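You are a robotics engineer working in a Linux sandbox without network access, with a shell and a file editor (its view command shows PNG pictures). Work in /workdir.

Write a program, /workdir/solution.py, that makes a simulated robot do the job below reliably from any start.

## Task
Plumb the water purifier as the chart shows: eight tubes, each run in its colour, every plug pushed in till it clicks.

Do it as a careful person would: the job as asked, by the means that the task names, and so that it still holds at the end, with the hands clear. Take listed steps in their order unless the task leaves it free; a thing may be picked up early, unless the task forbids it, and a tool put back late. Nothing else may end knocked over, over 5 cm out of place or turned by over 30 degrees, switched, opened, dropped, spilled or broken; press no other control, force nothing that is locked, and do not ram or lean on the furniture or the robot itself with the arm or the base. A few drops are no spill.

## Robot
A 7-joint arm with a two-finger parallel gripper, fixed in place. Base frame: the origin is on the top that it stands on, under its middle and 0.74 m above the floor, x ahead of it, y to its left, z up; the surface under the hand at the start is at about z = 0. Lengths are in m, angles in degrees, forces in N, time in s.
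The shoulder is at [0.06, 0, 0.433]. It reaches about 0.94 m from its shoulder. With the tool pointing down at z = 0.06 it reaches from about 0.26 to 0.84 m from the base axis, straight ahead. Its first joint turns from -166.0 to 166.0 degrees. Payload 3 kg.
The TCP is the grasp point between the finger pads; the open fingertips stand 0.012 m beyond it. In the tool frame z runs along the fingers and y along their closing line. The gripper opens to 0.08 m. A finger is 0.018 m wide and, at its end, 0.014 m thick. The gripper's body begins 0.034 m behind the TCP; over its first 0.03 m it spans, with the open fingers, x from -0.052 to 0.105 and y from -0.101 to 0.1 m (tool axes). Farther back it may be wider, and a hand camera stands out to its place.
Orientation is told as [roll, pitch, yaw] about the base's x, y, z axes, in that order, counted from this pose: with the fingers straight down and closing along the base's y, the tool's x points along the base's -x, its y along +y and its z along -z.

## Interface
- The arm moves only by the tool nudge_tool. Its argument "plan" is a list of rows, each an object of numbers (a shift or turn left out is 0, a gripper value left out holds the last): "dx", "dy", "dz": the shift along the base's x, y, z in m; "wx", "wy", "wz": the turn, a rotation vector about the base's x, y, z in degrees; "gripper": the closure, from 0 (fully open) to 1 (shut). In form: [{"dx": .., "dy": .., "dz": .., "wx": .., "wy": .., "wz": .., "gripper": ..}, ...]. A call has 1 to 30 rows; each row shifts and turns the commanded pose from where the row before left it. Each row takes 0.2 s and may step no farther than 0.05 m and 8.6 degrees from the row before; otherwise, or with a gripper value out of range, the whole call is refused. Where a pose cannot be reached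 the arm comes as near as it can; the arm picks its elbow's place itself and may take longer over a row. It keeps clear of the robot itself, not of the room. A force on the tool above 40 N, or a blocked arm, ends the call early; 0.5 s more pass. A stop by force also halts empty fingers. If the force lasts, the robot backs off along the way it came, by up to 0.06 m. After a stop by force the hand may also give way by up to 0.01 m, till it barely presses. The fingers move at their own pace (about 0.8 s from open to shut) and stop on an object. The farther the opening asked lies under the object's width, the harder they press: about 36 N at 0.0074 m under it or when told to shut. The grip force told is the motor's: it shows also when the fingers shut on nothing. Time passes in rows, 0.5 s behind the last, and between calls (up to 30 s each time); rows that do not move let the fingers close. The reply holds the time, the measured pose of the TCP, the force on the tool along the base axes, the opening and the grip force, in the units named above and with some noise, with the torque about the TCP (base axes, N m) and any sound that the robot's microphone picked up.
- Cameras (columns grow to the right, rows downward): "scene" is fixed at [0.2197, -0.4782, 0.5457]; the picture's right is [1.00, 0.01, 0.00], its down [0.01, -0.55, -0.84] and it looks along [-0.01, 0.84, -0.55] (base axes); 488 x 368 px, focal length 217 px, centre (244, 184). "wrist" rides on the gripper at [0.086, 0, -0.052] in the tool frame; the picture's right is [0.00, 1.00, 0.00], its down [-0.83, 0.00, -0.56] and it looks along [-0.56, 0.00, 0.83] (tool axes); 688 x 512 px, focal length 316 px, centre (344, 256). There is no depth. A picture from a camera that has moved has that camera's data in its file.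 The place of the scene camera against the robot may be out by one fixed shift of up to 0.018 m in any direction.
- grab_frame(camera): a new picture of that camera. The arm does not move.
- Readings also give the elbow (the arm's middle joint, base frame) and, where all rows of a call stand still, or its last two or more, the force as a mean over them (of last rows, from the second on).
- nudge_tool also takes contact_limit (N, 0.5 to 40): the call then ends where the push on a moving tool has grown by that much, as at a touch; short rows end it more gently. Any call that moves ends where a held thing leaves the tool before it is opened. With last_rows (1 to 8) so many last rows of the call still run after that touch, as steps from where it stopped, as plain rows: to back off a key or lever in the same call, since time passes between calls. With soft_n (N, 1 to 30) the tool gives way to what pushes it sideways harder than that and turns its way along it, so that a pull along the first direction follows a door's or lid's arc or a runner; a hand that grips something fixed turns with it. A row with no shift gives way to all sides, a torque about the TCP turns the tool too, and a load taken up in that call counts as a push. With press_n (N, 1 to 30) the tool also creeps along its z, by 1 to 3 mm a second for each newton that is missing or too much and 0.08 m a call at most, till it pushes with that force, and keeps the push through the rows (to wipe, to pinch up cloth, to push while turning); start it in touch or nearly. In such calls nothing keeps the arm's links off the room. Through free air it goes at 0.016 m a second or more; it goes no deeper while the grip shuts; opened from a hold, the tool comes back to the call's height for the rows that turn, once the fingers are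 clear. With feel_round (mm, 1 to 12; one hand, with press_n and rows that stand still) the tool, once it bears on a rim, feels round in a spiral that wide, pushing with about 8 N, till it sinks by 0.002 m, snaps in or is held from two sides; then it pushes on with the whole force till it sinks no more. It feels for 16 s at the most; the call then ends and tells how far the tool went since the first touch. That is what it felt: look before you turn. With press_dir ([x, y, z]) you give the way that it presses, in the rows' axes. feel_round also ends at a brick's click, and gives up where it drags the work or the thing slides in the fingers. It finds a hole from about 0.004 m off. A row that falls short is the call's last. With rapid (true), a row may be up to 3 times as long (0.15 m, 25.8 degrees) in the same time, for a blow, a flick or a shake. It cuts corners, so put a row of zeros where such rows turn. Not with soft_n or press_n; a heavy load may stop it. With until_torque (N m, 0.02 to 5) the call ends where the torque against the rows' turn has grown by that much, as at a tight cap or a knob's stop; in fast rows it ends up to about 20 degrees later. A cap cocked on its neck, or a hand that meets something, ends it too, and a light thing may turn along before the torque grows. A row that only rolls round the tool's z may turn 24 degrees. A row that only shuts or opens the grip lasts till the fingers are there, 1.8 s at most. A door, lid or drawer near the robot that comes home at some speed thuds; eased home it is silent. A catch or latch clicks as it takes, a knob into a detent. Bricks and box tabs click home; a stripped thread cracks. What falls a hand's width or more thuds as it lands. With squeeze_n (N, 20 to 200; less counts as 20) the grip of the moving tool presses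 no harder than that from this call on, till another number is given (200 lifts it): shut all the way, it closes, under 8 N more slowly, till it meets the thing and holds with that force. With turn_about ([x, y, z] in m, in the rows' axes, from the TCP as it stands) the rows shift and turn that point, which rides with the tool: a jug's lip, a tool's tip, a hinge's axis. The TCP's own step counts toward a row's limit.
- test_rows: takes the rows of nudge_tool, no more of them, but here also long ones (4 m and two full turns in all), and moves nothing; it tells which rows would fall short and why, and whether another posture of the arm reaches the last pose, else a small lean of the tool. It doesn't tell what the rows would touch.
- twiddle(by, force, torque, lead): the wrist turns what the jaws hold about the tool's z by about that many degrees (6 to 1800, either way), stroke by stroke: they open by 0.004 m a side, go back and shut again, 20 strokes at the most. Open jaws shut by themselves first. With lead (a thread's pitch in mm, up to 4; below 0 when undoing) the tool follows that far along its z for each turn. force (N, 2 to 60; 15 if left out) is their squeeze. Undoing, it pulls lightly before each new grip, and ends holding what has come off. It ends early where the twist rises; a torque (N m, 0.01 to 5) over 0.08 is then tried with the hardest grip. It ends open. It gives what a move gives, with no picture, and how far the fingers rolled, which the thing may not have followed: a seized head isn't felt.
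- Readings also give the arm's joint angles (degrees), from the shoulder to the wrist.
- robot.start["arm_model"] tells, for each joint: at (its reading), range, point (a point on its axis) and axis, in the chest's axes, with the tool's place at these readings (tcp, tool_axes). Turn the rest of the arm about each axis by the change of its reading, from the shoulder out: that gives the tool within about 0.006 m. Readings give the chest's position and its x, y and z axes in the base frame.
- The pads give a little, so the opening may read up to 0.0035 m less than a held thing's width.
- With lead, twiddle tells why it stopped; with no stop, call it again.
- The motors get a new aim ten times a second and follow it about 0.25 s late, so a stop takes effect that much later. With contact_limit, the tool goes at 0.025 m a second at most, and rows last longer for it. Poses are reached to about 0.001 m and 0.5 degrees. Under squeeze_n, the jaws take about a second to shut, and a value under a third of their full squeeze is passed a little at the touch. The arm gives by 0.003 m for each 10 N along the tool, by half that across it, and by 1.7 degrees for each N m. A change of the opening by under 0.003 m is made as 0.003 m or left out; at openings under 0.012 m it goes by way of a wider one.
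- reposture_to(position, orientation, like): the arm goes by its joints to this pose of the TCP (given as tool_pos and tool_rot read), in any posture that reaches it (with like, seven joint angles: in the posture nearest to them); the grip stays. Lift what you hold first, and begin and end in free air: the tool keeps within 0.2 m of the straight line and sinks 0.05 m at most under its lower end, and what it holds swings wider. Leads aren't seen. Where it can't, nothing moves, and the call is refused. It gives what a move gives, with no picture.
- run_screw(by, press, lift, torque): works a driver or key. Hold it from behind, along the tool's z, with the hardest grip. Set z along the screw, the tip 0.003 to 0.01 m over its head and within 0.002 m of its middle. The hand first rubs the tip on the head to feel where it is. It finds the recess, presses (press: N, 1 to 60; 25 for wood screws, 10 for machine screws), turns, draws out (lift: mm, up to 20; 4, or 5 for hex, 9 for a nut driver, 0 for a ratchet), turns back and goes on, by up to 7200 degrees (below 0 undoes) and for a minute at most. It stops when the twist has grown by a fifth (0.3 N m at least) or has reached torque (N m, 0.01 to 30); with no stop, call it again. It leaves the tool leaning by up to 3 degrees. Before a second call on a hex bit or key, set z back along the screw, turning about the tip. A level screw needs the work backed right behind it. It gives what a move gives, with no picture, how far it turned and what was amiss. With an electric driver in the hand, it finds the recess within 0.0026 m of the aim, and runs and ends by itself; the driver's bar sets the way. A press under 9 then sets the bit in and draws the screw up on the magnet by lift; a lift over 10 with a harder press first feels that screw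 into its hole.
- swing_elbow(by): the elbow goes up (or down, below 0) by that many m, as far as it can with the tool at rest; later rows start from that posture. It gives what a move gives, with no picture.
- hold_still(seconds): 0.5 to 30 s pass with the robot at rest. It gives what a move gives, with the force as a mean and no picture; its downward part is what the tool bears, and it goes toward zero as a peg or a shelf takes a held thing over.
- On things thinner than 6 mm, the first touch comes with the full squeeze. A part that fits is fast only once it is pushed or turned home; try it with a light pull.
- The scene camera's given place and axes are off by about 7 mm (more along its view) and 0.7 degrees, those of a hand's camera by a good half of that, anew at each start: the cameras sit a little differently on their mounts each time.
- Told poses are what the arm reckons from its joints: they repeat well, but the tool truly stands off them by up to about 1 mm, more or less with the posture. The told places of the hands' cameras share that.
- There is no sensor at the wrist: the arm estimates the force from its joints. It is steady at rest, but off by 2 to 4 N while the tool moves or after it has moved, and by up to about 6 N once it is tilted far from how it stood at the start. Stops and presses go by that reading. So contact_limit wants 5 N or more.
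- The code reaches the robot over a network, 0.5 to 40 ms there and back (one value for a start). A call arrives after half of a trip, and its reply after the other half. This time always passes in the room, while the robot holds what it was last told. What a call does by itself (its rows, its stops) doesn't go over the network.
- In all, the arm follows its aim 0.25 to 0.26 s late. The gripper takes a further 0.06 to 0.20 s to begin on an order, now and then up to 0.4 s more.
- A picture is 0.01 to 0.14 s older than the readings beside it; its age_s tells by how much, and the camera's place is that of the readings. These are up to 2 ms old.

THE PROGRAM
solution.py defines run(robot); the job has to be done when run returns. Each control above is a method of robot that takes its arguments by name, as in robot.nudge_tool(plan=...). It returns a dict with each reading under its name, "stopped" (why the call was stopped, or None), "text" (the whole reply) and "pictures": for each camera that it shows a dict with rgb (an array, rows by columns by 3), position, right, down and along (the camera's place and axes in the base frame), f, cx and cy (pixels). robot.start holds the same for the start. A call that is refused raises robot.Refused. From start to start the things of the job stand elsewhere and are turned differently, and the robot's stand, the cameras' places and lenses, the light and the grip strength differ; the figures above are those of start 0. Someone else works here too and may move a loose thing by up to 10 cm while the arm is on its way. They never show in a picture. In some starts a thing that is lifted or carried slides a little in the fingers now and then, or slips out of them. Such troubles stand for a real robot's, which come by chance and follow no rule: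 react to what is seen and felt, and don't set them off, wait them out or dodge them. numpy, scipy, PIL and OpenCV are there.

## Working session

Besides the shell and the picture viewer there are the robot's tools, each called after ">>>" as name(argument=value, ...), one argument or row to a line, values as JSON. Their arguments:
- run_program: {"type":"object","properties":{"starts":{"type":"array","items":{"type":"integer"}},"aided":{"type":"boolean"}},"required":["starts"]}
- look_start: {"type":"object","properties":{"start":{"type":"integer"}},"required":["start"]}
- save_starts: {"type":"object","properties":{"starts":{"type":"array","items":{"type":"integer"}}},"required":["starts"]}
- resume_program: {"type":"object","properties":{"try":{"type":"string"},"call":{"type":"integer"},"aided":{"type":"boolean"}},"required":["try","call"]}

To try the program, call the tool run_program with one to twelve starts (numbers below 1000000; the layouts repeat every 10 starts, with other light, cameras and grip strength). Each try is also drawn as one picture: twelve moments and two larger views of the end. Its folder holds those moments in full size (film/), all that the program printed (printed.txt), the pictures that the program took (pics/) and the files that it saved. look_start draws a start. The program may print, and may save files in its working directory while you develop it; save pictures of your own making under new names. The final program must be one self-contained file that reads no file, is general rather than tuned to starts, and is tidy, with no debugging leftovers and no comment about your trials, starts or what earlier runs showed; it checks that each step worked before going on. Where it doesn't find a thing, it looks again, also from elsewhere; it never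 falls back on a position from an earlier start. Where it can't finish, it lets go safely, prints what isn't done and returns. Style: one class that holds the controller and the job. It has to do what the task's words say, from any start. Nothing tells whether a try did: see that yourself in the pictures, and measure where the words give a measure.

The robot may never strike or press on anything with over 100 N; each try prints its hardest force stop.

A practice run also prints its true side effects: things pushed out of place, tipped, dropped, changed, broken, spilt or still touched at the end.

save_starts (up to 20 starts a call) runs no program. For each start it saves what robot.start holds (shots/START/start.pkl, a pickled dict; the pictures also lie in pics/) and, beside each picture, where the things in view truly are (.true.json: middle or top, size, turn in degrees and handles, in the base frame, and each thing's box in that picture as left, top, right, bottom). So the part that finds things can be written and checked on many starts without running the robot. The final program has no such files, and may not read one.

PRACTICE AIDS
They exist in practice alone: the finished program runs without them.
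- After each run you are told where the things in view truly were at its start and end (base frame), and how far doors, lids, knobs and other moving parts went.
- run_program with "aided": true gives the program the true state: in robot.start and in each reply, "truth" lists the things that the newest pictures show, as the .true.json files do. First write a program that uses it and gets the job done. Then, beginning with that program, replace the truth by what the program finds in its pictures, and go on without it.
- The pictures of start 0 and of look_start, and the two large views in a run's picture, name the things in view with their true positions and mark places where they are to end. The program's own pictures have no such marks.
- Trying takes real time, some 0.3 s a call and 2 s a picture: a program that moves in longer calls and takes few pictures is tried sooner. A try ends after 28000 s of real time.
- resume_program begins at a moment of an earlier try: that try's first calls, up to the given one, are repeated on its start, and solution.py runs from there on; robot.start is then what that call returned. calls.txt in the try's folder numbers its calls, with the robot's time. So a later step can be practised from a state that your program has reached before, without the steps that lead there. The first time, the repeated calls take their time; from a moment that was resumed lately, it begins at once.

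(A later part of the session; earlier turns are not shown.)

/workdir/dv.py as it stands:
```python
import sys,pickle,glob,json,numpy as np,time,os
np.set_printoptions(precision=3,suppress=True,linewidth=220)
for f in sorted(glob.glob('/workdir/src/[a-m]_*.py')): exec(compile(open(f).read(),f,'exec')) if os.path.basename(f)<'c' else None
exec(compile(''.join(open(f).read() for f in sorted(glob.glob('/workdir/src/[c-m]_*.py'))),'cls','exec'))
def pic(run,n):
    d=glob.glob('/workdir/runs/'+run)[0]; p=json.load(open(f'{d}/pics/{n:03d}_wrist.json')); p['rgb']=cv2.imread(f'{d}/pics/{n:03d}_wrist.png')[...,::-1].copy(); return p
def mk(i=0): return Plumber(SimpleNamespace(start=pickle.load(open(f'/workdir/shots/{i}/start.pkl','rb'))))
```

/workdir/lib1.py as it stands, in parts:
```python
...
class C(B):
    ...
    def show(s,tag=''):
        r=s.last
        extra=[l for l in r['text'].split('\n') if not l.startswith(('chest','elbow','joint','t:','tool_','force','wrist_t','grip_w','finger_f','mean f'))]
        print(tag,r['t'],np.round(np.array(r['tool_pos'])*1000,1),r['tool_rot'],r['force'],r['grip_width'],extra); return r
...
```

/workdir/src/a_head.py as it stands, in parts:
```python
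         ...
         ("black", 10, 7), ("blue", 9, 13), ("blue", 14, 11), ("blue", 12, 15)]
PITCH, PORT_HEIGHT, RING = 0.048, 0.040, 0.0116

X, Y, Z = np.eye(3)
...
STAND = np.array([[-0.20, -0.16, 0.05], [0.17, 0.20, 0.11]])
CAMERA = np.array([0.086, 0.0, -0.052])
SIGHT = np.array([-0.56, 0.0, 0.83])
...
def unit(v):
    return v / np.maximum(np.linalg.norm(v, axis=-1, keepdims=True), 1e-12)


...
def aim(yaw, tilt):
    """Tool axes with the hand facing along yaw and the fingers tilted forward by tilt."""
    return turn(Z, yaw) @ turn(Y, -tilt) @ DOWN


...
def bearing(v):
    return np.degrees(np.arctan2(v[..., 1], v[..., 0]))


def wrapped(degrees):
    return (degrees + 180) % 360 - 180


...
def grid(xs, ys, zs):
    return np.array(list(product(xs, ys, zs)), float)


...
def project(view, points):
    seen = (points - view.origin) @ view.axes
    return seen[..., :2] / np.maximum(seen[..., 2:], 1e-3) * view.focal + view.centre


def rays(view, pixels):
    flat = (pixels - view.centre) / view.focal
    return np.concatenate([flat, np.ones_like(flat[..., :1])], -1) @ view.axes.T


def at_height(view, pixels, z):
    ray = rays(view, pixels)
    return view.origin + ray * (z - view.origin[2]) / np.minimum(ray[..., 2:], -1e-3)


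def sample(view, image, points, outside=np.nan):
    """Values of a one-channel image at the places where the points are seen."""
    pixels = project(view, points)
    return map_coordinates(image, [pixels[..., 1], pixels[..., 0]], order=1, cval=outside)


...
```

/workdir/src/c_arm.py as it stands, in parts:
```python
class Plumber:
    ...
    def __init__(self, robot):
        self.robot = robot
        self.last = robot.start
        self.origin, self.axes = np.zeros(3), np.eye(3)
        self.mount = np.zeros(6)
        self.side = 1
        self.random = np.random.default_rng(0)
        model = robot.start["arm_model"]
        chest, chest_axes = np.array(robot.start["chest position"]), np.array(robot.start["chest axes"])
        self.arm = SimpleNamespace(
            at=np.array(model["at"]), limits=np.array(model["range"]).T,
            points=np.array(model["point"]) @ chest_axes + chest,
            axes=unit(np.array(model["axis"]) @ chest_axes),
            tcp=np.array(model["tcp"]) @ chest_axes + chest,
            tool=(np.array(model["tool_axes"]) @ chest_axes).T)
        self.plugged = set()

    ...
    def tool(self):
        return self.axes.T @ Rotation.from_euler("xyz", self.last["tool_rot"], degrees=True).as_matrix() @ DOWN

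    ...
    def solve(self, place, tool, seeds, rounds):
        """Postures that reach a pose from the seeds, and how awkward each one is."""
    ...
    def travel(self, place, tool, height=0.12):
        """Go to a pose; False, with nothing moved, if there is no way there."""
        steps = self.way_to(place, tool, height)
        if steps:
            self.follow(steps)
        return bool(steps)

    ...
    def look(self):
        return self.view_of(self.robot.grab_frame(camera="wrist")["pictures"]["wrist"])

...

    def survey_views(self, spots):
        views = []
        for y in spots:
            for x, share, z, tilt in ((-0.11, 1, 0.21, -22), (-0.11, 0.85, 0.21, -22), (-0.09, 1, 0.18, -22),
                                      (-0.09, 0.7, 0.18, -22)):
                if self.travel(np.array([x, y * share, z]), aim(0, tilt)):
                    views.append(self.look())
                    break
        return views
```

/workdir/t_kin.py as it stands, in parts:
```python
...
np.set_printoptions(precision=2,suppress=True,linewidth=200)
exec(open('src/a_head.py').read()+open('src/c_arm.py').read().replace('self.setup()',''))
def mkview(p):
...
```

View /workdir/v/b.png

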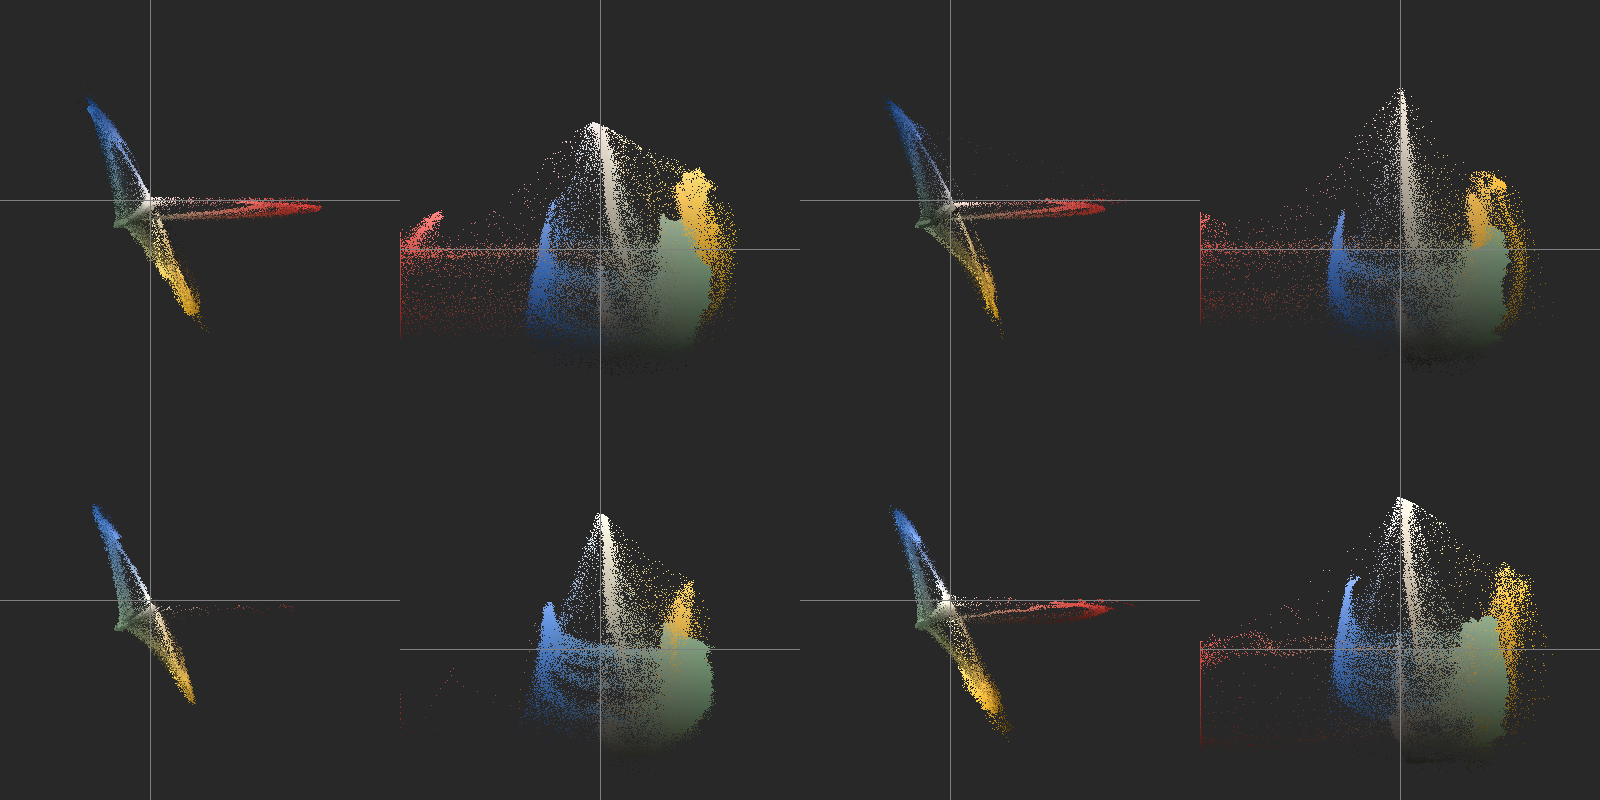

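View /workdir/v/a.png

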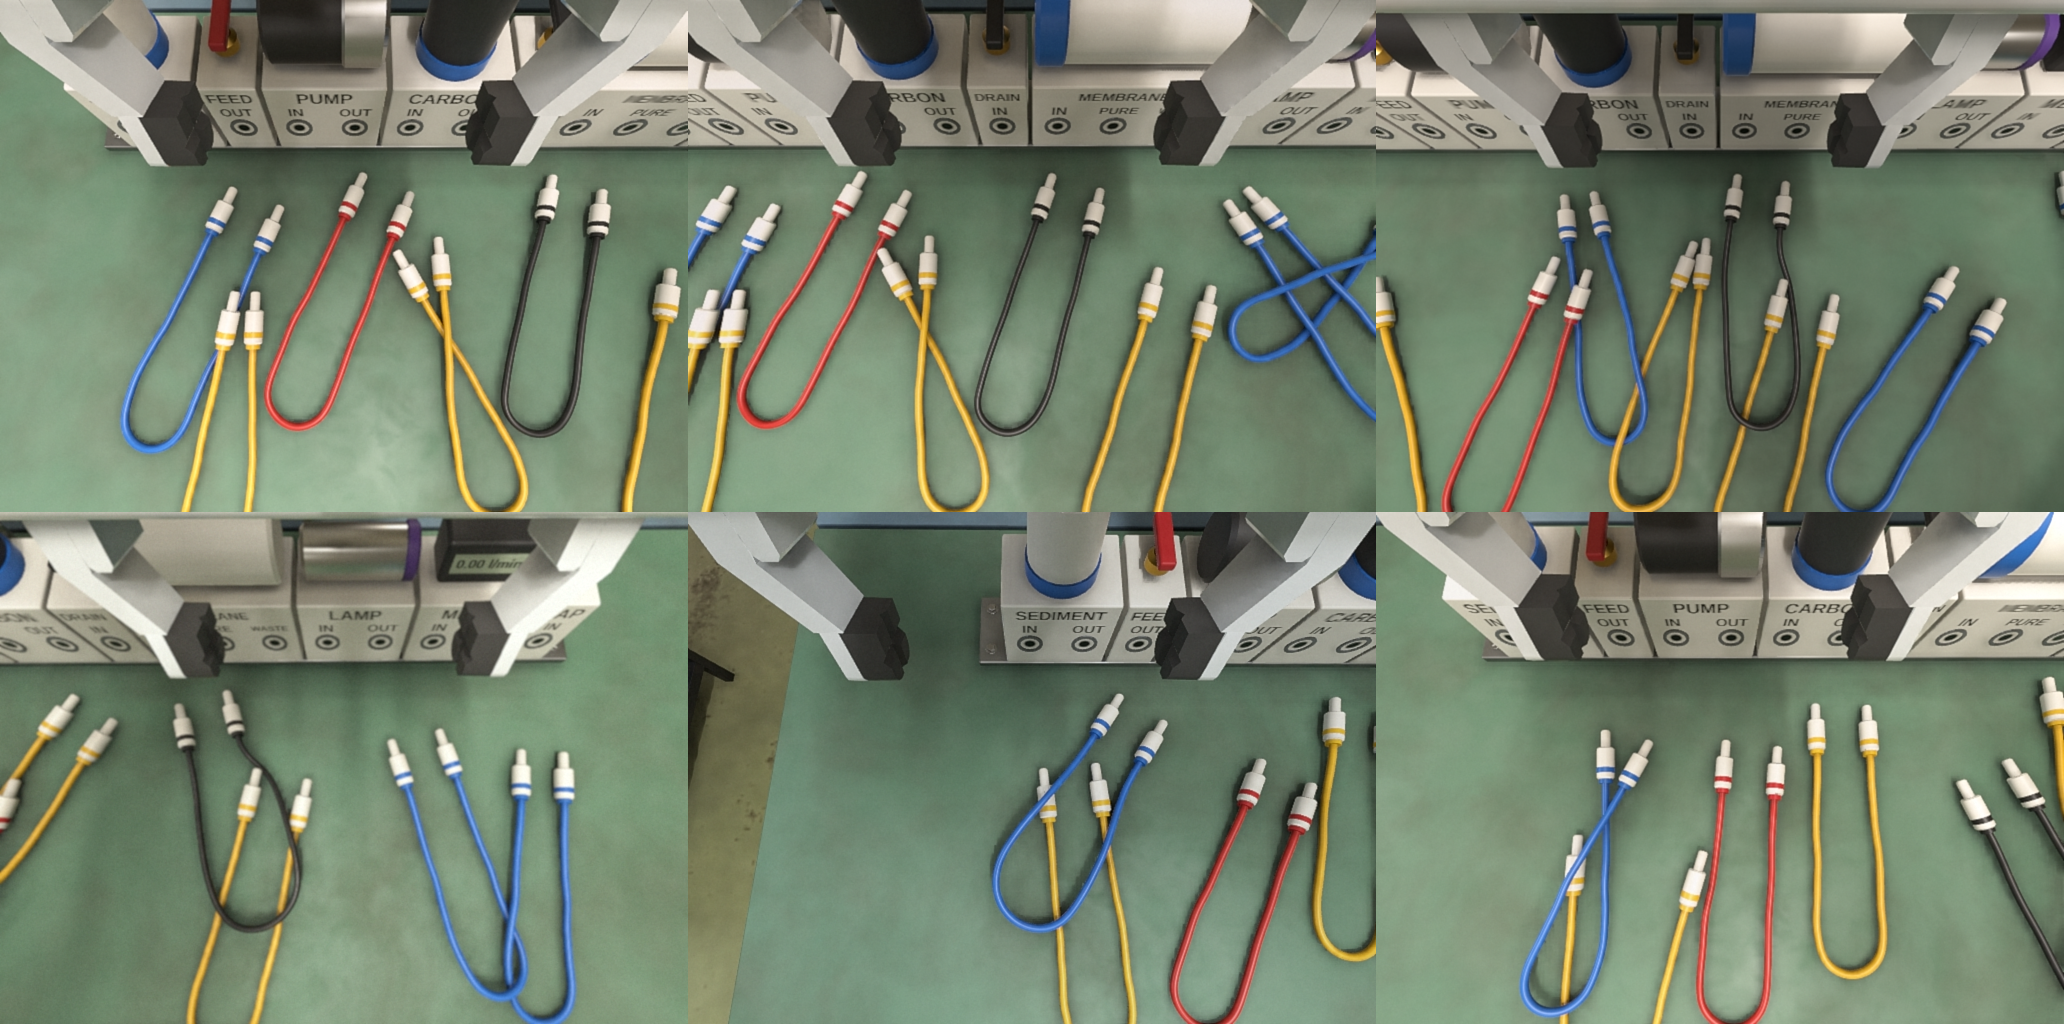

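```bash
cd /workdir/src && cat > b_see.py <<'E'

# ---------------------------------------------------------------- plugs and tubes

def ramp(value, start, end):
    return np.clip((value - start) / (end - start), 0, 1)


def classify(view, table_colour, hidden):
    """Add maps to the view that tell how much each pixel is table, white or a tube's colour."""
    rgb = cv2.GaussianBlur((view.rgb / table_colour * [0.82, 1, 0.84]).astype(np.float32), (0, 0), 0.6)
    level = rgb.mean(-1)
    redder, bluer = ((rgb[..., k] - rgb[..., 1]) / (level + 0.1) for k in (0, 2))
    maps = {"red": ramp(redder, 0.15, 0.55) * ramp(bluer, -0.45, -0.3),
            "yellow": ramp(bluer, -0.22, -0.5) * ramp(redder, -0.04, 0.08) * ramp(redder, 0.65, 0.5),
            "blue": ramp(bluer, 0.05, 0.35) * ramp(redder, 0.05, -0.05)}
    plain = np.clip(1 - sum(maps.values()), 0, 1)
    green = plain * ramp(redder, -0.04, -0.11) * ramp(bluer, -0.02, -0.09)
    weight = green ** 2 + 1e-3
    light = level / (cv2.blur(level * weight, (41, 41)) / cv2.blur(weight, (41, 41)) + 0.02)
    maps["black"] = plain * ramp(light, 0.85, 0.55) * (1 - 0.8 * green)
    maps["white"] = (plain - green) * ramp(light, 0.75, 1.25)
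    maps["table"] = green
    view.maps = {name: np.where(hidden, np.nan, image).astype(np.float32) for name, image in maps.items()}
    return view


def plug_pattern():
    """Sample points of a plug's looks: along, across and up in m, then the weights of white and colour."""
    rows = []

    def add(stations, radius, shares, white, colour):
        for station, share in product(stations, shares):
            rows.append((station, radius * share, radius * np.sqrt(max(0, 1 - share ** 2)), white, colour))

    add((13, 17, 20.5), 4, (-0.6, 0, 0.6), 1, 0)
    add((4.5, 0, -4.5, -9), 7.5, (-0.8, -0.4, 0, 0.4, 0.8), 1, 0)
    add((-12.5, -14.5), 7.5, (-0.7, -0.3, 0.3, 0.7), -1, 1.5)
    add((-18,), 7.5, (-0.7, -0.3, 0.3, 0.7), 2, -1)
    add((-24.5,), 6, (-0.6, 0, 0.6), -1, 1.5)
    add((-31, -36), 3.2, (0,), -1, 2)
    add((14, 19), 6.5, (-1, 1), -1.5, 0)
    add((3, -6, -18), 9.5, (-1, 1), -1, 0)
    add((28,), 2, (-1, 1), -1, 0)
    pattern = np.array(rows) * [0.001, 0.001, 0.001, 1, 1]
    pattern[:, 3:] /= np.maximum(pattern[:, 3:], 0).sum()
    return pattern


PATTERN = plug_pattern()


def direction(yaw, pitch):
    yaw, pitch = np.radians(yaw), np.radians(pitch)
    return np.stack([np.cos(yaw) * np.cos(pitch), np.sin(yaw) * np.cos(pitch), np.sin(pitch)], -1)


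def plug_likeness(views, colour, poses):
    """How well a plug fits the views at each pose (x, y, z, yaw, pitch): 1 at best."""
    centres, axes = poses[:, :3], direction(poses[:, 3], poses[:, 4])
    total, count = np.zeros(len(poses)), np.full(len(poses), 1e-6)
    for view in views:
        across = unit(np.cross(view.origin - centres, axes))
        frames = np.stack([axes, across, np.cross(axes, across)], 1)
        points = centres[:, None] + PATTERN[:, :3] @ frames
        fit = (sample(view, view.maps["white"], points) * PATTERN[:, 3]
               + sample(view, view.maps[colour], points) * PATTERN[:, 4])
        total += np.nansum(fit, 1)
        count += np.isfinite(fit) @ np.maximum(PATTERN[:, 3:], 0).sum(1)
    return total / np.maximum(count, 0.9)


def seeing(views, point):
    """The views in which a point shows."""
    return [view for view in views if np.isfinite(sample(view, view.maps["table"], point[None])[0])]


def fit_plug(views, colour, pose, spread, random, rounds=7):
    """The plug that fits the views best near a pose, found by a shrinking random search."""
    for share in np.geomspace(1, 0.15, rounds):
        poses = pose + random.normal(size=(60, 5)) * spread * share
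        poses[0] = pose
        lowest = 0.0072 + 0.012 * np.abs(np.sin(np.radians(poses[:, 4])))
        poses[:, 2] = np.maximum(poses[:, 2], lowest)
        likeness = plug_likeness(views, colour, poses)
        merit = likeness - 1.0 * (poses[:, 2] - 0.0072)
        pose = poses[np.argsort(-merit)[:6]].mean(0)
    return SimpleNamespace(colour=colour, pose=pose, centre=pose[:3], axis=direction(*pose[3:]), port=None,
                           likeness=plug_likeness(views, colour, pose[None])[0])


def plug_hints(view):
    """Rough poses of plugs in one view, each with its likeness and colour."""
    white = cv2.GaussianBlur(np.nan_to_num(view.maps["white"]), (0, 0), 3)
    white += 1e-4 * cv2.GaussianBlur(white, (0, 0), 3)
    rows, cols = np.nonzero((white == cv2.dilate(white, np.ones((7, 7)))) & (white > 0.5))
    spots = at_height(view, np.c_[cols, rows].astype(float), 0.0075)
    in_front = (spots[:, 0] < -0.004) | ((np.abs(spots[:, 1]) > 0.42) & (spots[:, 0] < 0.1))
    hints = []
    for spot in spots[in_front & (np.linalg.norm(spots[:, :2] - view.origin[:2], axis=1) < 0.4)]:
        trials = grid(np.arange(0, 360, 15), [-0.003, 0.002, 0.006], [0])
        poses = np.c_[spot + direction(trials[:, 0], trials[:, 2]) * trials[:, 1:2], trials[:, ::2]]
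        for colour in COLOURS:
            likeness = plug_likeness([view], colour, poses)
            hints.append((likeness.max(), colour, poses[likeness.argmax()], view))
        hints[-4:] = [max(hints[-4:], key=lambda hint: hint[0])]
    return [hint for hint in hints if hint[0] > 0.4]


def find_plugs(views, random):
    """All loose plugs that the views show."""
    plugs = []
    hints = sorted((hint for view in views for hint in plug_hints(view)), key=lambda hint: -hint[0])
    for _, colour, pose, view in hints:
        ray = unit(pose[:3] - view.origin)
        if any(np.linalg.norm(np.cross(plug.centre - view.origin, ray)) < 0.009 for plug in plugs):
            continue
        watchers = seeing(views, pose[:3])
        trials = grid(np.arange(0, 0.055, 0.003), [-30, -15, 0, 15, 30], [0])
        poses = np.c_[pose[:3] + trials[:, :1] * ray / ray[2], np.full(len(trials), pose[3]), trials[:, 1]]
        pose = poses[(plug_likeness(watchers, colour, poses) - trials[:, 0] - 0.001 * np.abs(trials[:, 1])).argmax()]
        plug = fit_plug(watchers, colour, pose, [0.002, 0.002, 0.002, 7, 7], random)
        if plug.likeness > 0.5 and all(np.linalg.norm(plug.centre - other.centre) > 0.011 for other in plugs):
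            plugs.append(plug)
    return plugs


def tube_misfit(views, colour, points):
    """How unlike the middle of a tube of this colour each point looks: 0 at best, about 2 on bare table."""
    total, count = np.full(len(points), 0.08), np.full(len(points), 0.1)
    for view in views:
        if ("trail", colour) not in view.maps:
            maps = view.maps
            covered = np.clip(1 - maps["table"] - maps[colour], 0, 1)
            view.maps["trail", colour] = -np.log(0.12 + cv2.GaussianBlur(0.88 * maps[colour] + 0.25 * covered, (0, 0), 1.5))
        misfit = sample(view, view.maps["trail", colour], points)
        total += np.nan_to_num(misfit)
        count += np.isfinite(misfit)
    return total / count


def trace_half(views, plug):
    """Likely courses of a plug's tube as far as its middle: their points and their costs."""
    bends = grid([-32, -22, -13, -6, 0, 6, 13, 22, 32], [-9, 0, 9], [0])[:, :2]
    paths = (plug.centre - COLLET * plug.axis)[None, None]
    angles = np.array([[plug.pose[3] + 180, -plug.pose[4]]])
    costs, last_bend = np.zeros(1), np.zeros((1, 2))
    views = [view for view in views if np.linalg.norm(view.origin[:2] - plug.centre[:2]) < 0.5]
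    for _ in range(HALF_STEPS):
        parent, bend = np.divmod(np.arange(len(costs) * len(bends)), len(bends))
        bend = bends[bend]
        heading = angles[parent] + bend
        points = paths[parent, -1] + TUBE_STEP * direction(*heading.T)
        points[:, 2] = np.maximum(points[:, 2], 0.003)
        heading[:, 1] = np.degrees(np.arcsin((points[:, 2] - paths[parent, -1, 2]) / (1.0001 * TUBE_STEP)))
        total = (costs[parent] + tube_misfit(views, plug.colour, points) + 2 * points[:, 2]
                 + 0.0003 * (bend ** 2).sum(1) + 0.0012 * ((bend - last_bend[parent]) ** 2).sum(1))
        order = np.argsort(total)[:1500]
        cells = np.c_[points[order] / [0.003, 0.003, 0.005], heading[order, 0] / 14].round().astype(np.int64)
        keep = order[np.sort(np.unique(cells @ [1 << 36, 1 << 24, 1 << 12, 1], return_index=True)[1])[:200]]
        paths = np.concatenate([paths[parent[keep]], points[keep, None]], 1)
        angles, costs, last_bend = heading[keep], total[keep], bend[keep]
    return paths, costs


def joint_cost(one, other):
    """Cost of the best way to join two half courses into one tube."""
    (paths, costs), (other_paths, other_costs) = one, other
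    ends, other_ends = paths[:, -1, None], other_paths[None, :, -1]
    ahead, other_ahead = unit(ends - paths[:, -2, None]), unit(other_ends - other_paths[None, :, -2])
    gap, way = other_ends - ends, unit(ahead - other_ahead)
    along = (gap * way).sum(-1)
    aside = (gap ** 2).sum(-1) - along ** 2
    kink = np.degrees(np.arccos(np.clip(-(ahead * other_ahead).sum(-1), -1, 1)))
    return (costs[:, None] + other_costs + (along / 0.008) ** 2 + aside / 0.005 ** 2
            + (np.maximum(kink - 25, 0) / 20) ** 2).min()
E
python3 - <<'E'
s=open('a_head.py').read()
s=s.replace("PITCH, PORT_HEIGHT, RING = 0.048, 0.040, 0.0116\n","""COLOURS = ("red", "yellow", "black", "blue")
PITCH, PORT_HEIGHT, RING = 0.048, 0.040, 0.0116
TIP, SHOULDER, COLLET = 0.022, 0.006, 0.026
HALF_STEPS, TUBE_STEP = 20, 0.009
""")
open('a_head.py','w').write(s)
s=open('c_arm.py').read()
a=s.index('    def survey_views')
s=s[:a]
open('c_arm.py','w').write(s)
E
cat > d_survey.py <<'E'
    # ------------------------------------------------------------ surveying the table

    def look_down(self):
        """A view of the table with its pixels classified, less those of the hand and the stand."""
        view = self.look()
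        return self.classified(view, self.place, self.tool, self.last["grip_width"])

    def classified(self, view, place, tool, opening):
        height, width = view.grey.shape
        pixels = np.stack(np.meshgrid(np.arange(width), np.arange(height)), -1).astype(float)
        hidden = np.zeros((height, width), np.uint8)
        outline = np.array([(-0.002, 0.014), (0.016, 0.014), (-0.002, -0.012), (0.008, -0.034), (0.042, -0.034)])
        for side in (-1, 1):
            corners = np.array([(x, side * (opening / 2 + y), z) for x in (-0.011, 0.011) for y, z in outline])
            cv2.fillConvexPoly(hidden, cv2.convexHull(project(view, place + corners @ tool.T).astype(np.int32)), 1)
        for z in (0.04, 0.07, 0.11):
            if view.origin[2] > z:
                flat = (at_height(view, pixels, z) @ self.axes.T + self.origin)[..., :2]
                hidden |= ((flat > STAND[0, :2]) & (flat < STAND[1, :2])).all(-1)
        if self.table_colour is None:
            x, y, _ = np.moveaxis(at_height(view, pixels, 0), -1, 0)
            self.table_colour = np.median(view.rgb[(x < -0.02) & (x > -0.25) & (np.abs(y) < 0.4) & (hidden == 0)], 0)
        return classify(view, self.table_colour, hidden > 0)

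    def survey_views(self, spots):
        views = []
        for y in spots:
            for x, share, z, tilt in ((-0.11, 1, 0.21, -22), (-0.11, 0.85, 0.21, -22), (-0.09, 1, 0.18, -22),
                                      (-0.09, 0.7, 0.18, -22)):
                if self.travel(np.array([x, y * share, z]), aim(0, tilt)):
                    views.append(self.look())
                    break
        return views
E
sed -i 's/        self.plugged = set()/        self.plugged = set()\n        self.table_colour = None/' c_arm.py
cd .. && cat > t2.py <<'E'
from dv import *
def tool_of(P,v):
    R=v.told_axes@np.c_[Y,unit(np.array([-.83,0,-.56])),unit(SIGHT)].T
    return (v.told_origin-R@CAMERA-P.origin)@P.axes, P.axes.T@R
def load(f):
    P=mk(); V,P.origin,P.axes,P.mount=pickle.load(open(f'runs/{f}/survey.pkl','rb'))
    for v in V: P.classified(v,*tool_of(P,v),.08)
    return P,V
COL={'red':(0,0,255),'yellow':(0,220,255),'blue':(255,90,0),'black':(0,0,0),'white':(255,255,255),'table':(60,110,60)}
def cls(v):
    im=sum(np.nan_to_num(v.maps[k])[...,None]*np.array(c) for k,c in COL.items())+np.clip(1-sum(np.nan_to_num(v.maps[k]) for k in COL),0,1)[...,None]*np.array([160,0,160])
    return im.clip(0,255).astype(np.uint8)
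if __name__=='__main__':
    ims=[]
    for f,k in (('015_start12',0),('016_start24',2),('016_start25',1),('015_start16',3),('016_start20',0),('016_start28',3)):
        P,V=load(f); im=cls(V[k]); h=np.isnan(V[k].maps['table']); im[h]=V[k].rgb[h][:,::-1]*[1,.6,1]; ims.append(im[::-1,::-1])
    cv2.imwrite('v/a.png',np.vstack([np.hstack(ims[:3]),np.hstack(ims[3:])]))
E
python3 t2.py
```

```text
(no output)
```

View /workdir/v/a.png

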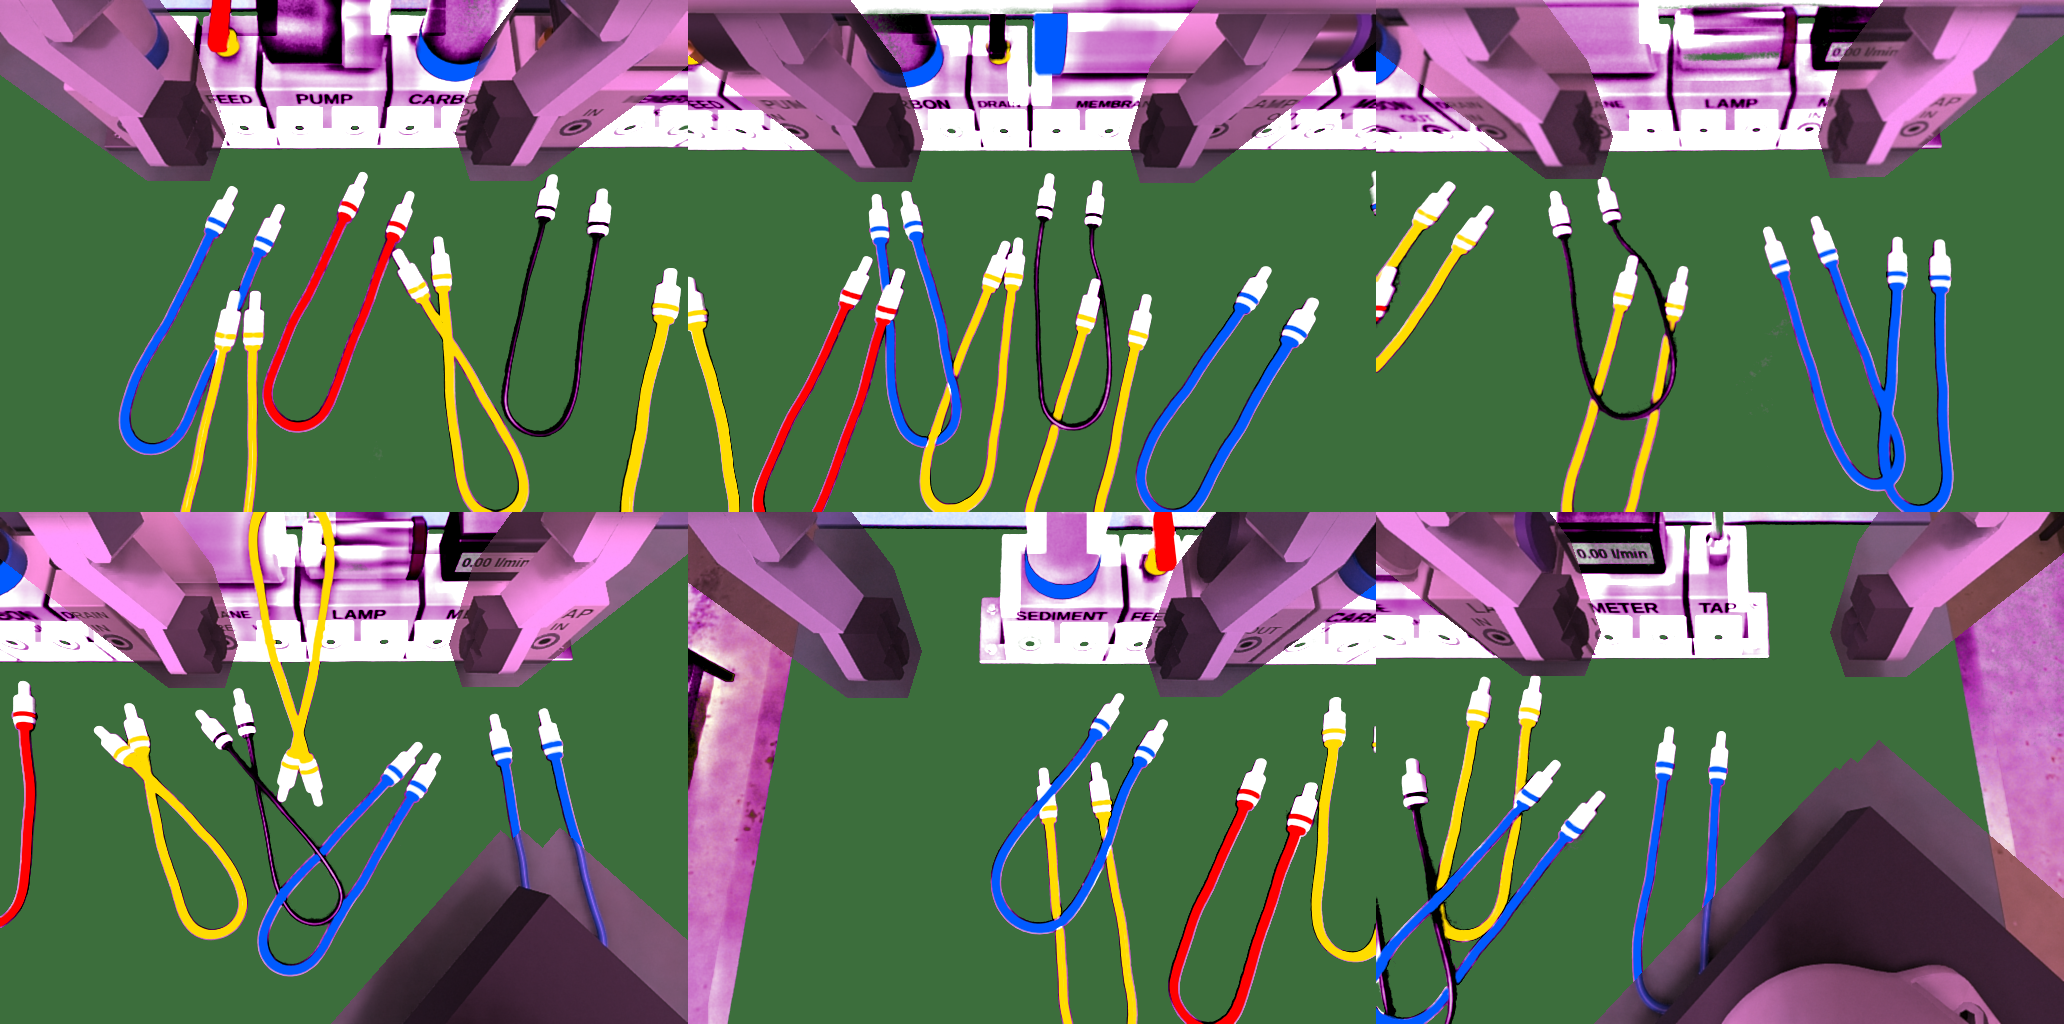

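```bash
cd /workdir && python3 - <<'E'
s=open('src/b_see.py').read()
s=s.replace('''    weight = green ** 2 + 1e-3
    light = level / (cv2.blur(level * weight, (41, 41)) / cv2.blur(weight, (41, 41)) + 0.02)
    maps["black"] = plain * ramp(light, 0.85, 0.55) * (1 - 0.8 * green)
    maps["white"] = (plain - green) * ramp(light, 0.75, 1.25)
''','''    light = level * (cv2.blur(green, (41, 41)) + 0.03) / (cv2.blur(level * green, (41, 41)) + 0.025)
    maps["black"] = (plain - green) * ramp(light, 1.1, 0.75) + 0.5 * green * ramp(light, 0.6, 0.4)
    maps["white"] = (plain - green) * ramp(light, 0.9, 1.4)
''')
open('src/b_see.py','w').write(s)
E
cat > t3.py <<'E'
from t2 import *
P,V=load('015_start16')
def tri(obs):
    A=0;b=0
    for v,uv in obs:
        d=unit(rays(v,np.array([687-uv[0],511-uv[1]],float))); M=np.eye(3)-np.outer(d,d); A=A+M; b=b+M@v.origin
    return P.origin+P.axes@np.linalg.solve(A,b)
print(tri([(V[3],(548,382)),(V[4],(253,375))]),tri([(V[3],(521,375)),(V[4],(239,382))]))
def truth(i):
    T=[]
    for f in glob.glob(f'shots/{i}/pics/*.true.json'):
        T+=[t for t in json.load(open(f))['things'] if t['name']=='stem plug']
    return T
ims=[]
for f in ('015_start12','015_start16','016_start20','016_start24','016_start25','016_start28'):
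    P,V=load(f); t=time.time(); pl=find_plugs(V,P.random); t=time.time()-t
    T=truth(f[-1]); C=np.array([x['centre'] for x in T]); E=[]
    for p in pl:
        c=P.origin+P.axes@p.centre; j=np.linalg.norm(C-c,axis=1).argmin()
        if np.linalg.norm(C[j]-c)<.012: E.append(np.r_[(c-C[j])@P.axes*1000,wrapped(2*(p.pose[3]+bearing(P.axes[:,0])-T[j]['yaw']-90))/2,abs(p.pose[4])-(90-T[j]['tilt'])])
    E=np.array(E)
    print(f,len(pl),'%.1fs'%t,' '.join(f'{p.colour[:3]}{p.likeness:.2f}' for p in pl)); print('   ',len(E),'mean',E.mean(0).round(1),'std',E.std(0).round(1),'max',abs(E).max(0).round(1))
    pickle.dump(pl,open(f'runs/{f}/plugs.pkl','wb'))
E
python3 t3.py
```

```text
[ 0.143 -0.134  0.089] [ 0.15  -0.125  0.08 ]
015_start12 24 0.8s blu0.99 blu0.99 yel0.96 yel0.99 blu1.00 yel0.98 blu0.99 blu0.99 yel0.99 yel0.93 blu0.99 bla0.91 red0.96 yel0.97 bla0.94 red0.99 blu0.58 bla0.56 red0.61 yel0.57 yel0.60 blu0.76 yel0.62 yel0.61
    10 mean [-1.7  1.1 -1.2  0.2  4.4] std [0.3 0.5 0.7 1.  4.9] max [ 2.1  1.5  1.9  1.8 16.5]
015_start16 22 0.9s red0.99 blu0.99 blu1.00 blu0.99 bla0.91 blu0.99 yel0.90 yel0.85 red1.00 yel0.97 bla0.89 yel0.94 yel0.99 yel0.97 blu0.99 blu0.97 yel0.63 yel0.63 bla0.57 bla0.57 yel0.52 yel0.60
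    14 mean [-1.4 -0.8  0.5 -1.8  4.4] std [4.9 2.4 2.  4.  8. ] max [10.9  8.2  7.4 14.8 18.7]
016_start20 19 1.0s red1.00 red1.00 blu1.00 blu1.00 blu1.00 yel0.98 yel0.98 blu0.99 yel0.99 yel0.99 blu1.00 blu1.00 yel0.95 bla0.94 bla0.96 yel0.81 bla0.56 yel0.54 yel0.62
    13 mean [-2.9  0.7 -0.1 -0.6  1.5] std [4.6 0.9 0.6 1.7 1.9] max [11.6  3.3  1.1  4.5  7.3]
016_start24 21 1.0s yel0.97 red0.98 yel0.98 blu0.99 blu0.95 red0.98 blu0.95 blu0.99 yel0.96 bla0.92 blu0.99 blu0.99 yel0.99 bla0.92 yel0.95 yel0.94 yel0.61 blu0.60 blu0.52 bla0.57 yel0.60
    10 mean [-2.5  0.3 -0.3 -0.7  1.5] std [0.4 0.4 0.5 0.8 0.6] max [3.2 1.1 0.9 1.7 2.2]
016_start25 22 1.0s red0.92 yel0.95 yel0.93 blu0.96 yel0.96 yel0.90 yel0.94 blu0.96 blu0.93 bla0.88 yel0.96 bla0.87 blu0.98 blu0.94 blu0.98 red0.77 blu0.58 blu0.62 red0.53 bla0.55 bla0.59 yel0.63
    13 mean [-2.6  0.3  0.   0.8  1.8] std [4.5 1.2 0.5 2.1 2.1] max [11.7  2.3  1.   6.6  7.5]
016_start28 21 0.8s blu0.99 yel0.92 yel0.99 blu0.99 blu0.98 blu1.00 bla0.94 yel0.96 bla0.93 yel0.98 red1.00 yel0.96 red0.98 blu0.99 blu0.99 blu0.59 yel0.65 red0.59 yel0.56 bla0.55 yel0.55
    12 mean [-3.3  0.4  0.2  0.2  2.4] std [4.7 1.2 0.6 1.3 3.1] max [11.8  3.4  1.6  2.9 10.3]
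```

```bash
cd /workdir && python3 - <<'E'
s=open('src/b_see.py').read()
s=s.replace('''        if plug.likeness > 0.5 and all(np.linalg.norm(plug.centre - other.centre) > 0.011 for other in plugs):
''','''        if plug.likeness > 0.55 and all(gap(spine(plug), spine(other)) > 0.008 for other in plugs):
''')
s=s.replace('''def find_plugs(''','''def spine(plug):
    """Points along the axis of a plug's body."""
    return plug.centre + np.outer(np.linspace(-0.022, 0.006, 8), plug.axis)


def gap(points, others):
    return np.linalg.norm(points[:, None] - others, axis=-1).min()


def find_plugs(''')
s=s.replace("    gap, way = other_ends - ends,","    step, way = other_ends - ends,").replace("(gap * way)","(step * way)").replace("(gap ** 2)","(step ** 2)")
open('src/b_see.py','w').write(s)
s=open('t3.py').read()
s=s.replace("(V[4],(253,375))]),tri([(V[3],(521,375)),(V[4],(239,382))","(V[4],(239,382))]),tri([(V[3],(521,375)),(V[4],(253,375))")
s=s.replace("np.r_[(c-C[j])@P.axes*1000,","np.r_[(c-C[j])@P.axes*1000,(c-C[j])@P.axes@p.axis*1000,")
s+='''    if f[-1]=='6': print(E.round(1),[p.pose[3:].round() for p in pl])
'''
open('t3.py','w').write(s)
E
python3 t3.py | cut -c1-400
```

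```text
[ 0.147 -0.13   0.098] [ 0.146 -0.13   0.069]
015_start12 18 0.8s blu0.99 blu0.99 yel0.96 yel0.99 blu1.00 yel0.98 blu0.99 blu0.99 yel0.99 yel0.93 blu0.99 bla0.91 red0.96 yel0.97 bla0.94 red0.99 yel0.59 blu0.75
    10 mean [-1.7  1.1 -1.2 -1.9  0.2  4.4] std [0.3 0.5 0.7 0.3 1.  4.9] max [ 2.1  1.5  1.9  2.4  1.8 16.5]
015_start16 17 1.2s red0.99 blu0.99 blu1.00 blu0.99 bla0.91 blu0.99 yel0.90 yel0.85 red1.00 yel0.97 bla0.89 yel0.94 yel0.99 yel0.97 blu0.99 blu0.97 yel0.56
    10 mean [ 0.2 -0.4 -0.1 -0.2 -1.8  3.9] std [0.5 0.6 0.8 0.7 4.5 6.9] max [ 1.   1.5  1.2  1.5 14.8 16.6]
[[  0.    0.2   0.7   0.1   0.4   1.6]
 [ -0.3  -0.4  -0.8  -0.5  -0.1   0.3]
 [  1.   -0.2   1.2  -1.5 -14.8   1.2]
 [ -0.1   0.7  -1.2   0.4  -1.6  -7.9]
 [  0.1  -1.    0.1  -0.1  -0.8   0.4]
 [  0.1  -0.8  -1.   -0.5   0.4   2.7]
 [ -0.2   0.1  -0.4  -0.3   2.   16.6]
 [ -0.3  -1.5   0.1  -0.7   1.   15.1]
 [  0.3  -0.1   0.    0.3  -1.7   1.9]
 [  0.9  -0.5   0.6   1.1  -3.    7. ]] [array([12.,  2.]), array([32.,  2.]), array([326.,   0.]), array([32.,  1.]), array([42.,  1.]), array([318.,   0.]), array([160., -30.]), array([196., -26.]), array([9., 0.]), array([48.,  1.]), array([15., 10.]), array([19.,  7.]), array([349.,   2.]), array([348.,   7.]), array([7., 2.]), array([9., 8.]), array([179.,  -5.])]
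016_start20 16 1.0s red1.00 red1.00 blu1.00 blu1.00 blu1.00 yel0.98 yel0.98 blu0.99 yel0.99 yel0.99 blu1.00 blu1.00 yel0.95 bla0.94 bla0.96 yel0.81
    10 mean [-0.4  0.6 -0.3 -0.5 -0.1  1. ] std [0.4 0.3 0.4 0.3 0.7 1. ] max [1.1 0.9 0.8 1.1 1.7 2.1]
016_start24 16 1.0s yel0.97 red0.98 yel0.98 blu0.99 blu0.95 red0.98 blu0.95 blu0.99 yel0.96 bla0.92 blu0.99 blu0.99 yel0.99 bla0.92 yel0.95 yel0.94
    10 mean [-2.5  0.3 -0.3 -2.5 -0.7  1.5] std [0.4 0.4 0.5 0.4 0.8 0.6] max [3.2 1.1 0.9 3.1 1.7 2.2]
016_start25 16 1.0s red0.92 yel0.95 yel0.93 blu0.96 yel0.96 yel0.90 yel0.94 blu0.96 blu0.93 bla0.88 yel0.96 bla0.87 blu0.98 blu0.94 blu0.98 red0.77
    10 mean [-0.2  0.9 -0.  -0.3  0.   0.8] std [0.6 0.6 0.5 0.7 0.7 0.4] max [1.3 2.  1.  1.2 1.2 1.5]
016_start28 15 0.8s blu0.99 yel0.92 yel0.99 blu0.99 blu0.98 blu1.00 bla0.94 yel0.96 bla0.93 yel0.98 red1.00 yel0.96 red0.98 blu0.99 blu0.99
    9 mean [-0.6  0.8 -0.1 -0.6  0.1  1.7] std [0.3 0.4 0.4 0.4 0.6 1.9] max [1.1 1.4 0.7 1.2 1.2 5.9]
```

```bash
cd /workdir && sed -i 's/^STAND = .*/STAND = np.array([[-0.21, -0.135, 0.064], [0.152, 0.195, 0.102]])/' src/a_head.py && sed -i 's/for z in (0.04, 0.07, 0.11):/for z in np.linspace(*STAND[:, 2], 3):/' src/d_survey.py && cat > t4.py <<'E'
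from t2 import *
def draw(v,pl,H=None):
    im=np.ascontiguousarray(v.rgb[::-1,::-1,::-1])
    f=lambda P:(np.array([687,511])-project(v,P)).round().astype(np.int32)
    for k,p in enumerate(pl):
        if H: cv2.polylines(im,[f(H[k][0][H[k][1].argmin()])],False,(255,0,255),1)
        a=f(np.array([p.centre+TIP*p.axis,p.centre-COLLET*p.axis])); cv2.line(im,tuple(a[0].tolist()),tuple(a[1].tolist()),(255,0,255),1); cv2.putText(im,str(k),tuple(a[0].tolist()),0,.5,(255,255,0),2)
    return im
if __name__=='__main__':
  ims=[]
  for f,vi in (('015_start12',2),('015_start16',3),('016_start20',0),('016_start24',2),('016_start25',1),('016_start25',3)):
    P,V=load(f); pl=pickle.load(open(f'runs/{f}/plugs.pkl','rb')); t=time.time()
    H=[trace_half(V,p) for p in pl]; t=time.time()-t; out=[]
    for i,p in enumerate(pl):
        c=sorted((joint_cost(H[i],H[j]),j) for j,q in enumerate(pl) if j!=i and q.colour==p.colour)
        if c and c[0][1]>i:
            a,b=H[i][0][H[i][1].argmin()],H[c[0][1]][0][H[c[0][1]][1].argmin()]
            out.append(f'{i}-{c[0][1]}:{c[0][0]:.0f}/{c[1][0] if len(c)>1 else 0:.0f}({H[i][1].min()+H[c[0][1]][1].min():.0f},{(b[-1]-a[-1])@unit(a[-1]-a[-2])*1000:.0f})')
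    print(f,'%.1fs'%t,*out); ims.append(draw(V[vi],pl,H))
  cv2.imwrite('v/a.png',np.vstack([np.hstack(ims[:3]),np.hstack(ims[3:])]))
E
python3 t4.py
```

```text
015_start12 0.6s 0-1:8/10(4,-144) 1-6:7/8(4,-17) 2-9:25/63(14,-126) 3-5:11/100(9,0) 4-6:7/11(4,-141) 7-10:14/3790(9,20) 8-13:14/30(3,12) 11-14:22/0(10,25) 12-15:17/0(4,18)
015_start16 0.6s 0-8:15/0(4,15) 1-3:16/619(5,17) 2-5:15/414(5,21) 4-10:26/0(12,-0) 6-16:22/25(10,-25) 7-16:24/25(11,-4) 9-11:16/1390(4,18) 12-13:17/2286(6,19) 14-15:18/414(7,12)
016_start20 0.6s 0-1:16/0(5,14) 2-7:18/223(4,17) 3-4:16/4461(6,21) 5-6:16/49(5,20) 8-9:17/49(5,20) 10-11:13/223(4,20) 12-15:13/305(10,1) 13-14:19/0(15,19)
016_start24 0.6s 0-2:12/15(10,-11) 1-5:16/0(7,-1) 3-10:16/641(5,20) 4-6:17/414(7,16) 7-11:16/480(4,22) 8-12:11/298(8,10) 9-13:20/0(10,21) 14-15:22/48(7,18)
016_start25 0.6s 0-15:22/0(10,16) 1-2:19/147(7,13) 3-7:15/19(5,14) 4-5:17/669(11,16) 6-10:15/98(5,19) 7-12:7/15(5,31) 8-13:17/2811(7,24) 9-11:23/0(11,24)
016_start25 0.6s 0-15:22/0(10,16) 1-2:19/147(7,13) 3-7:15/19(5,14) 4-5:17/669(11,16) 6-10:15/98(5,19) 7-12:7/15(5,31) 8-13:17/2811(7,24) 9-11:23/0(11,24)
```

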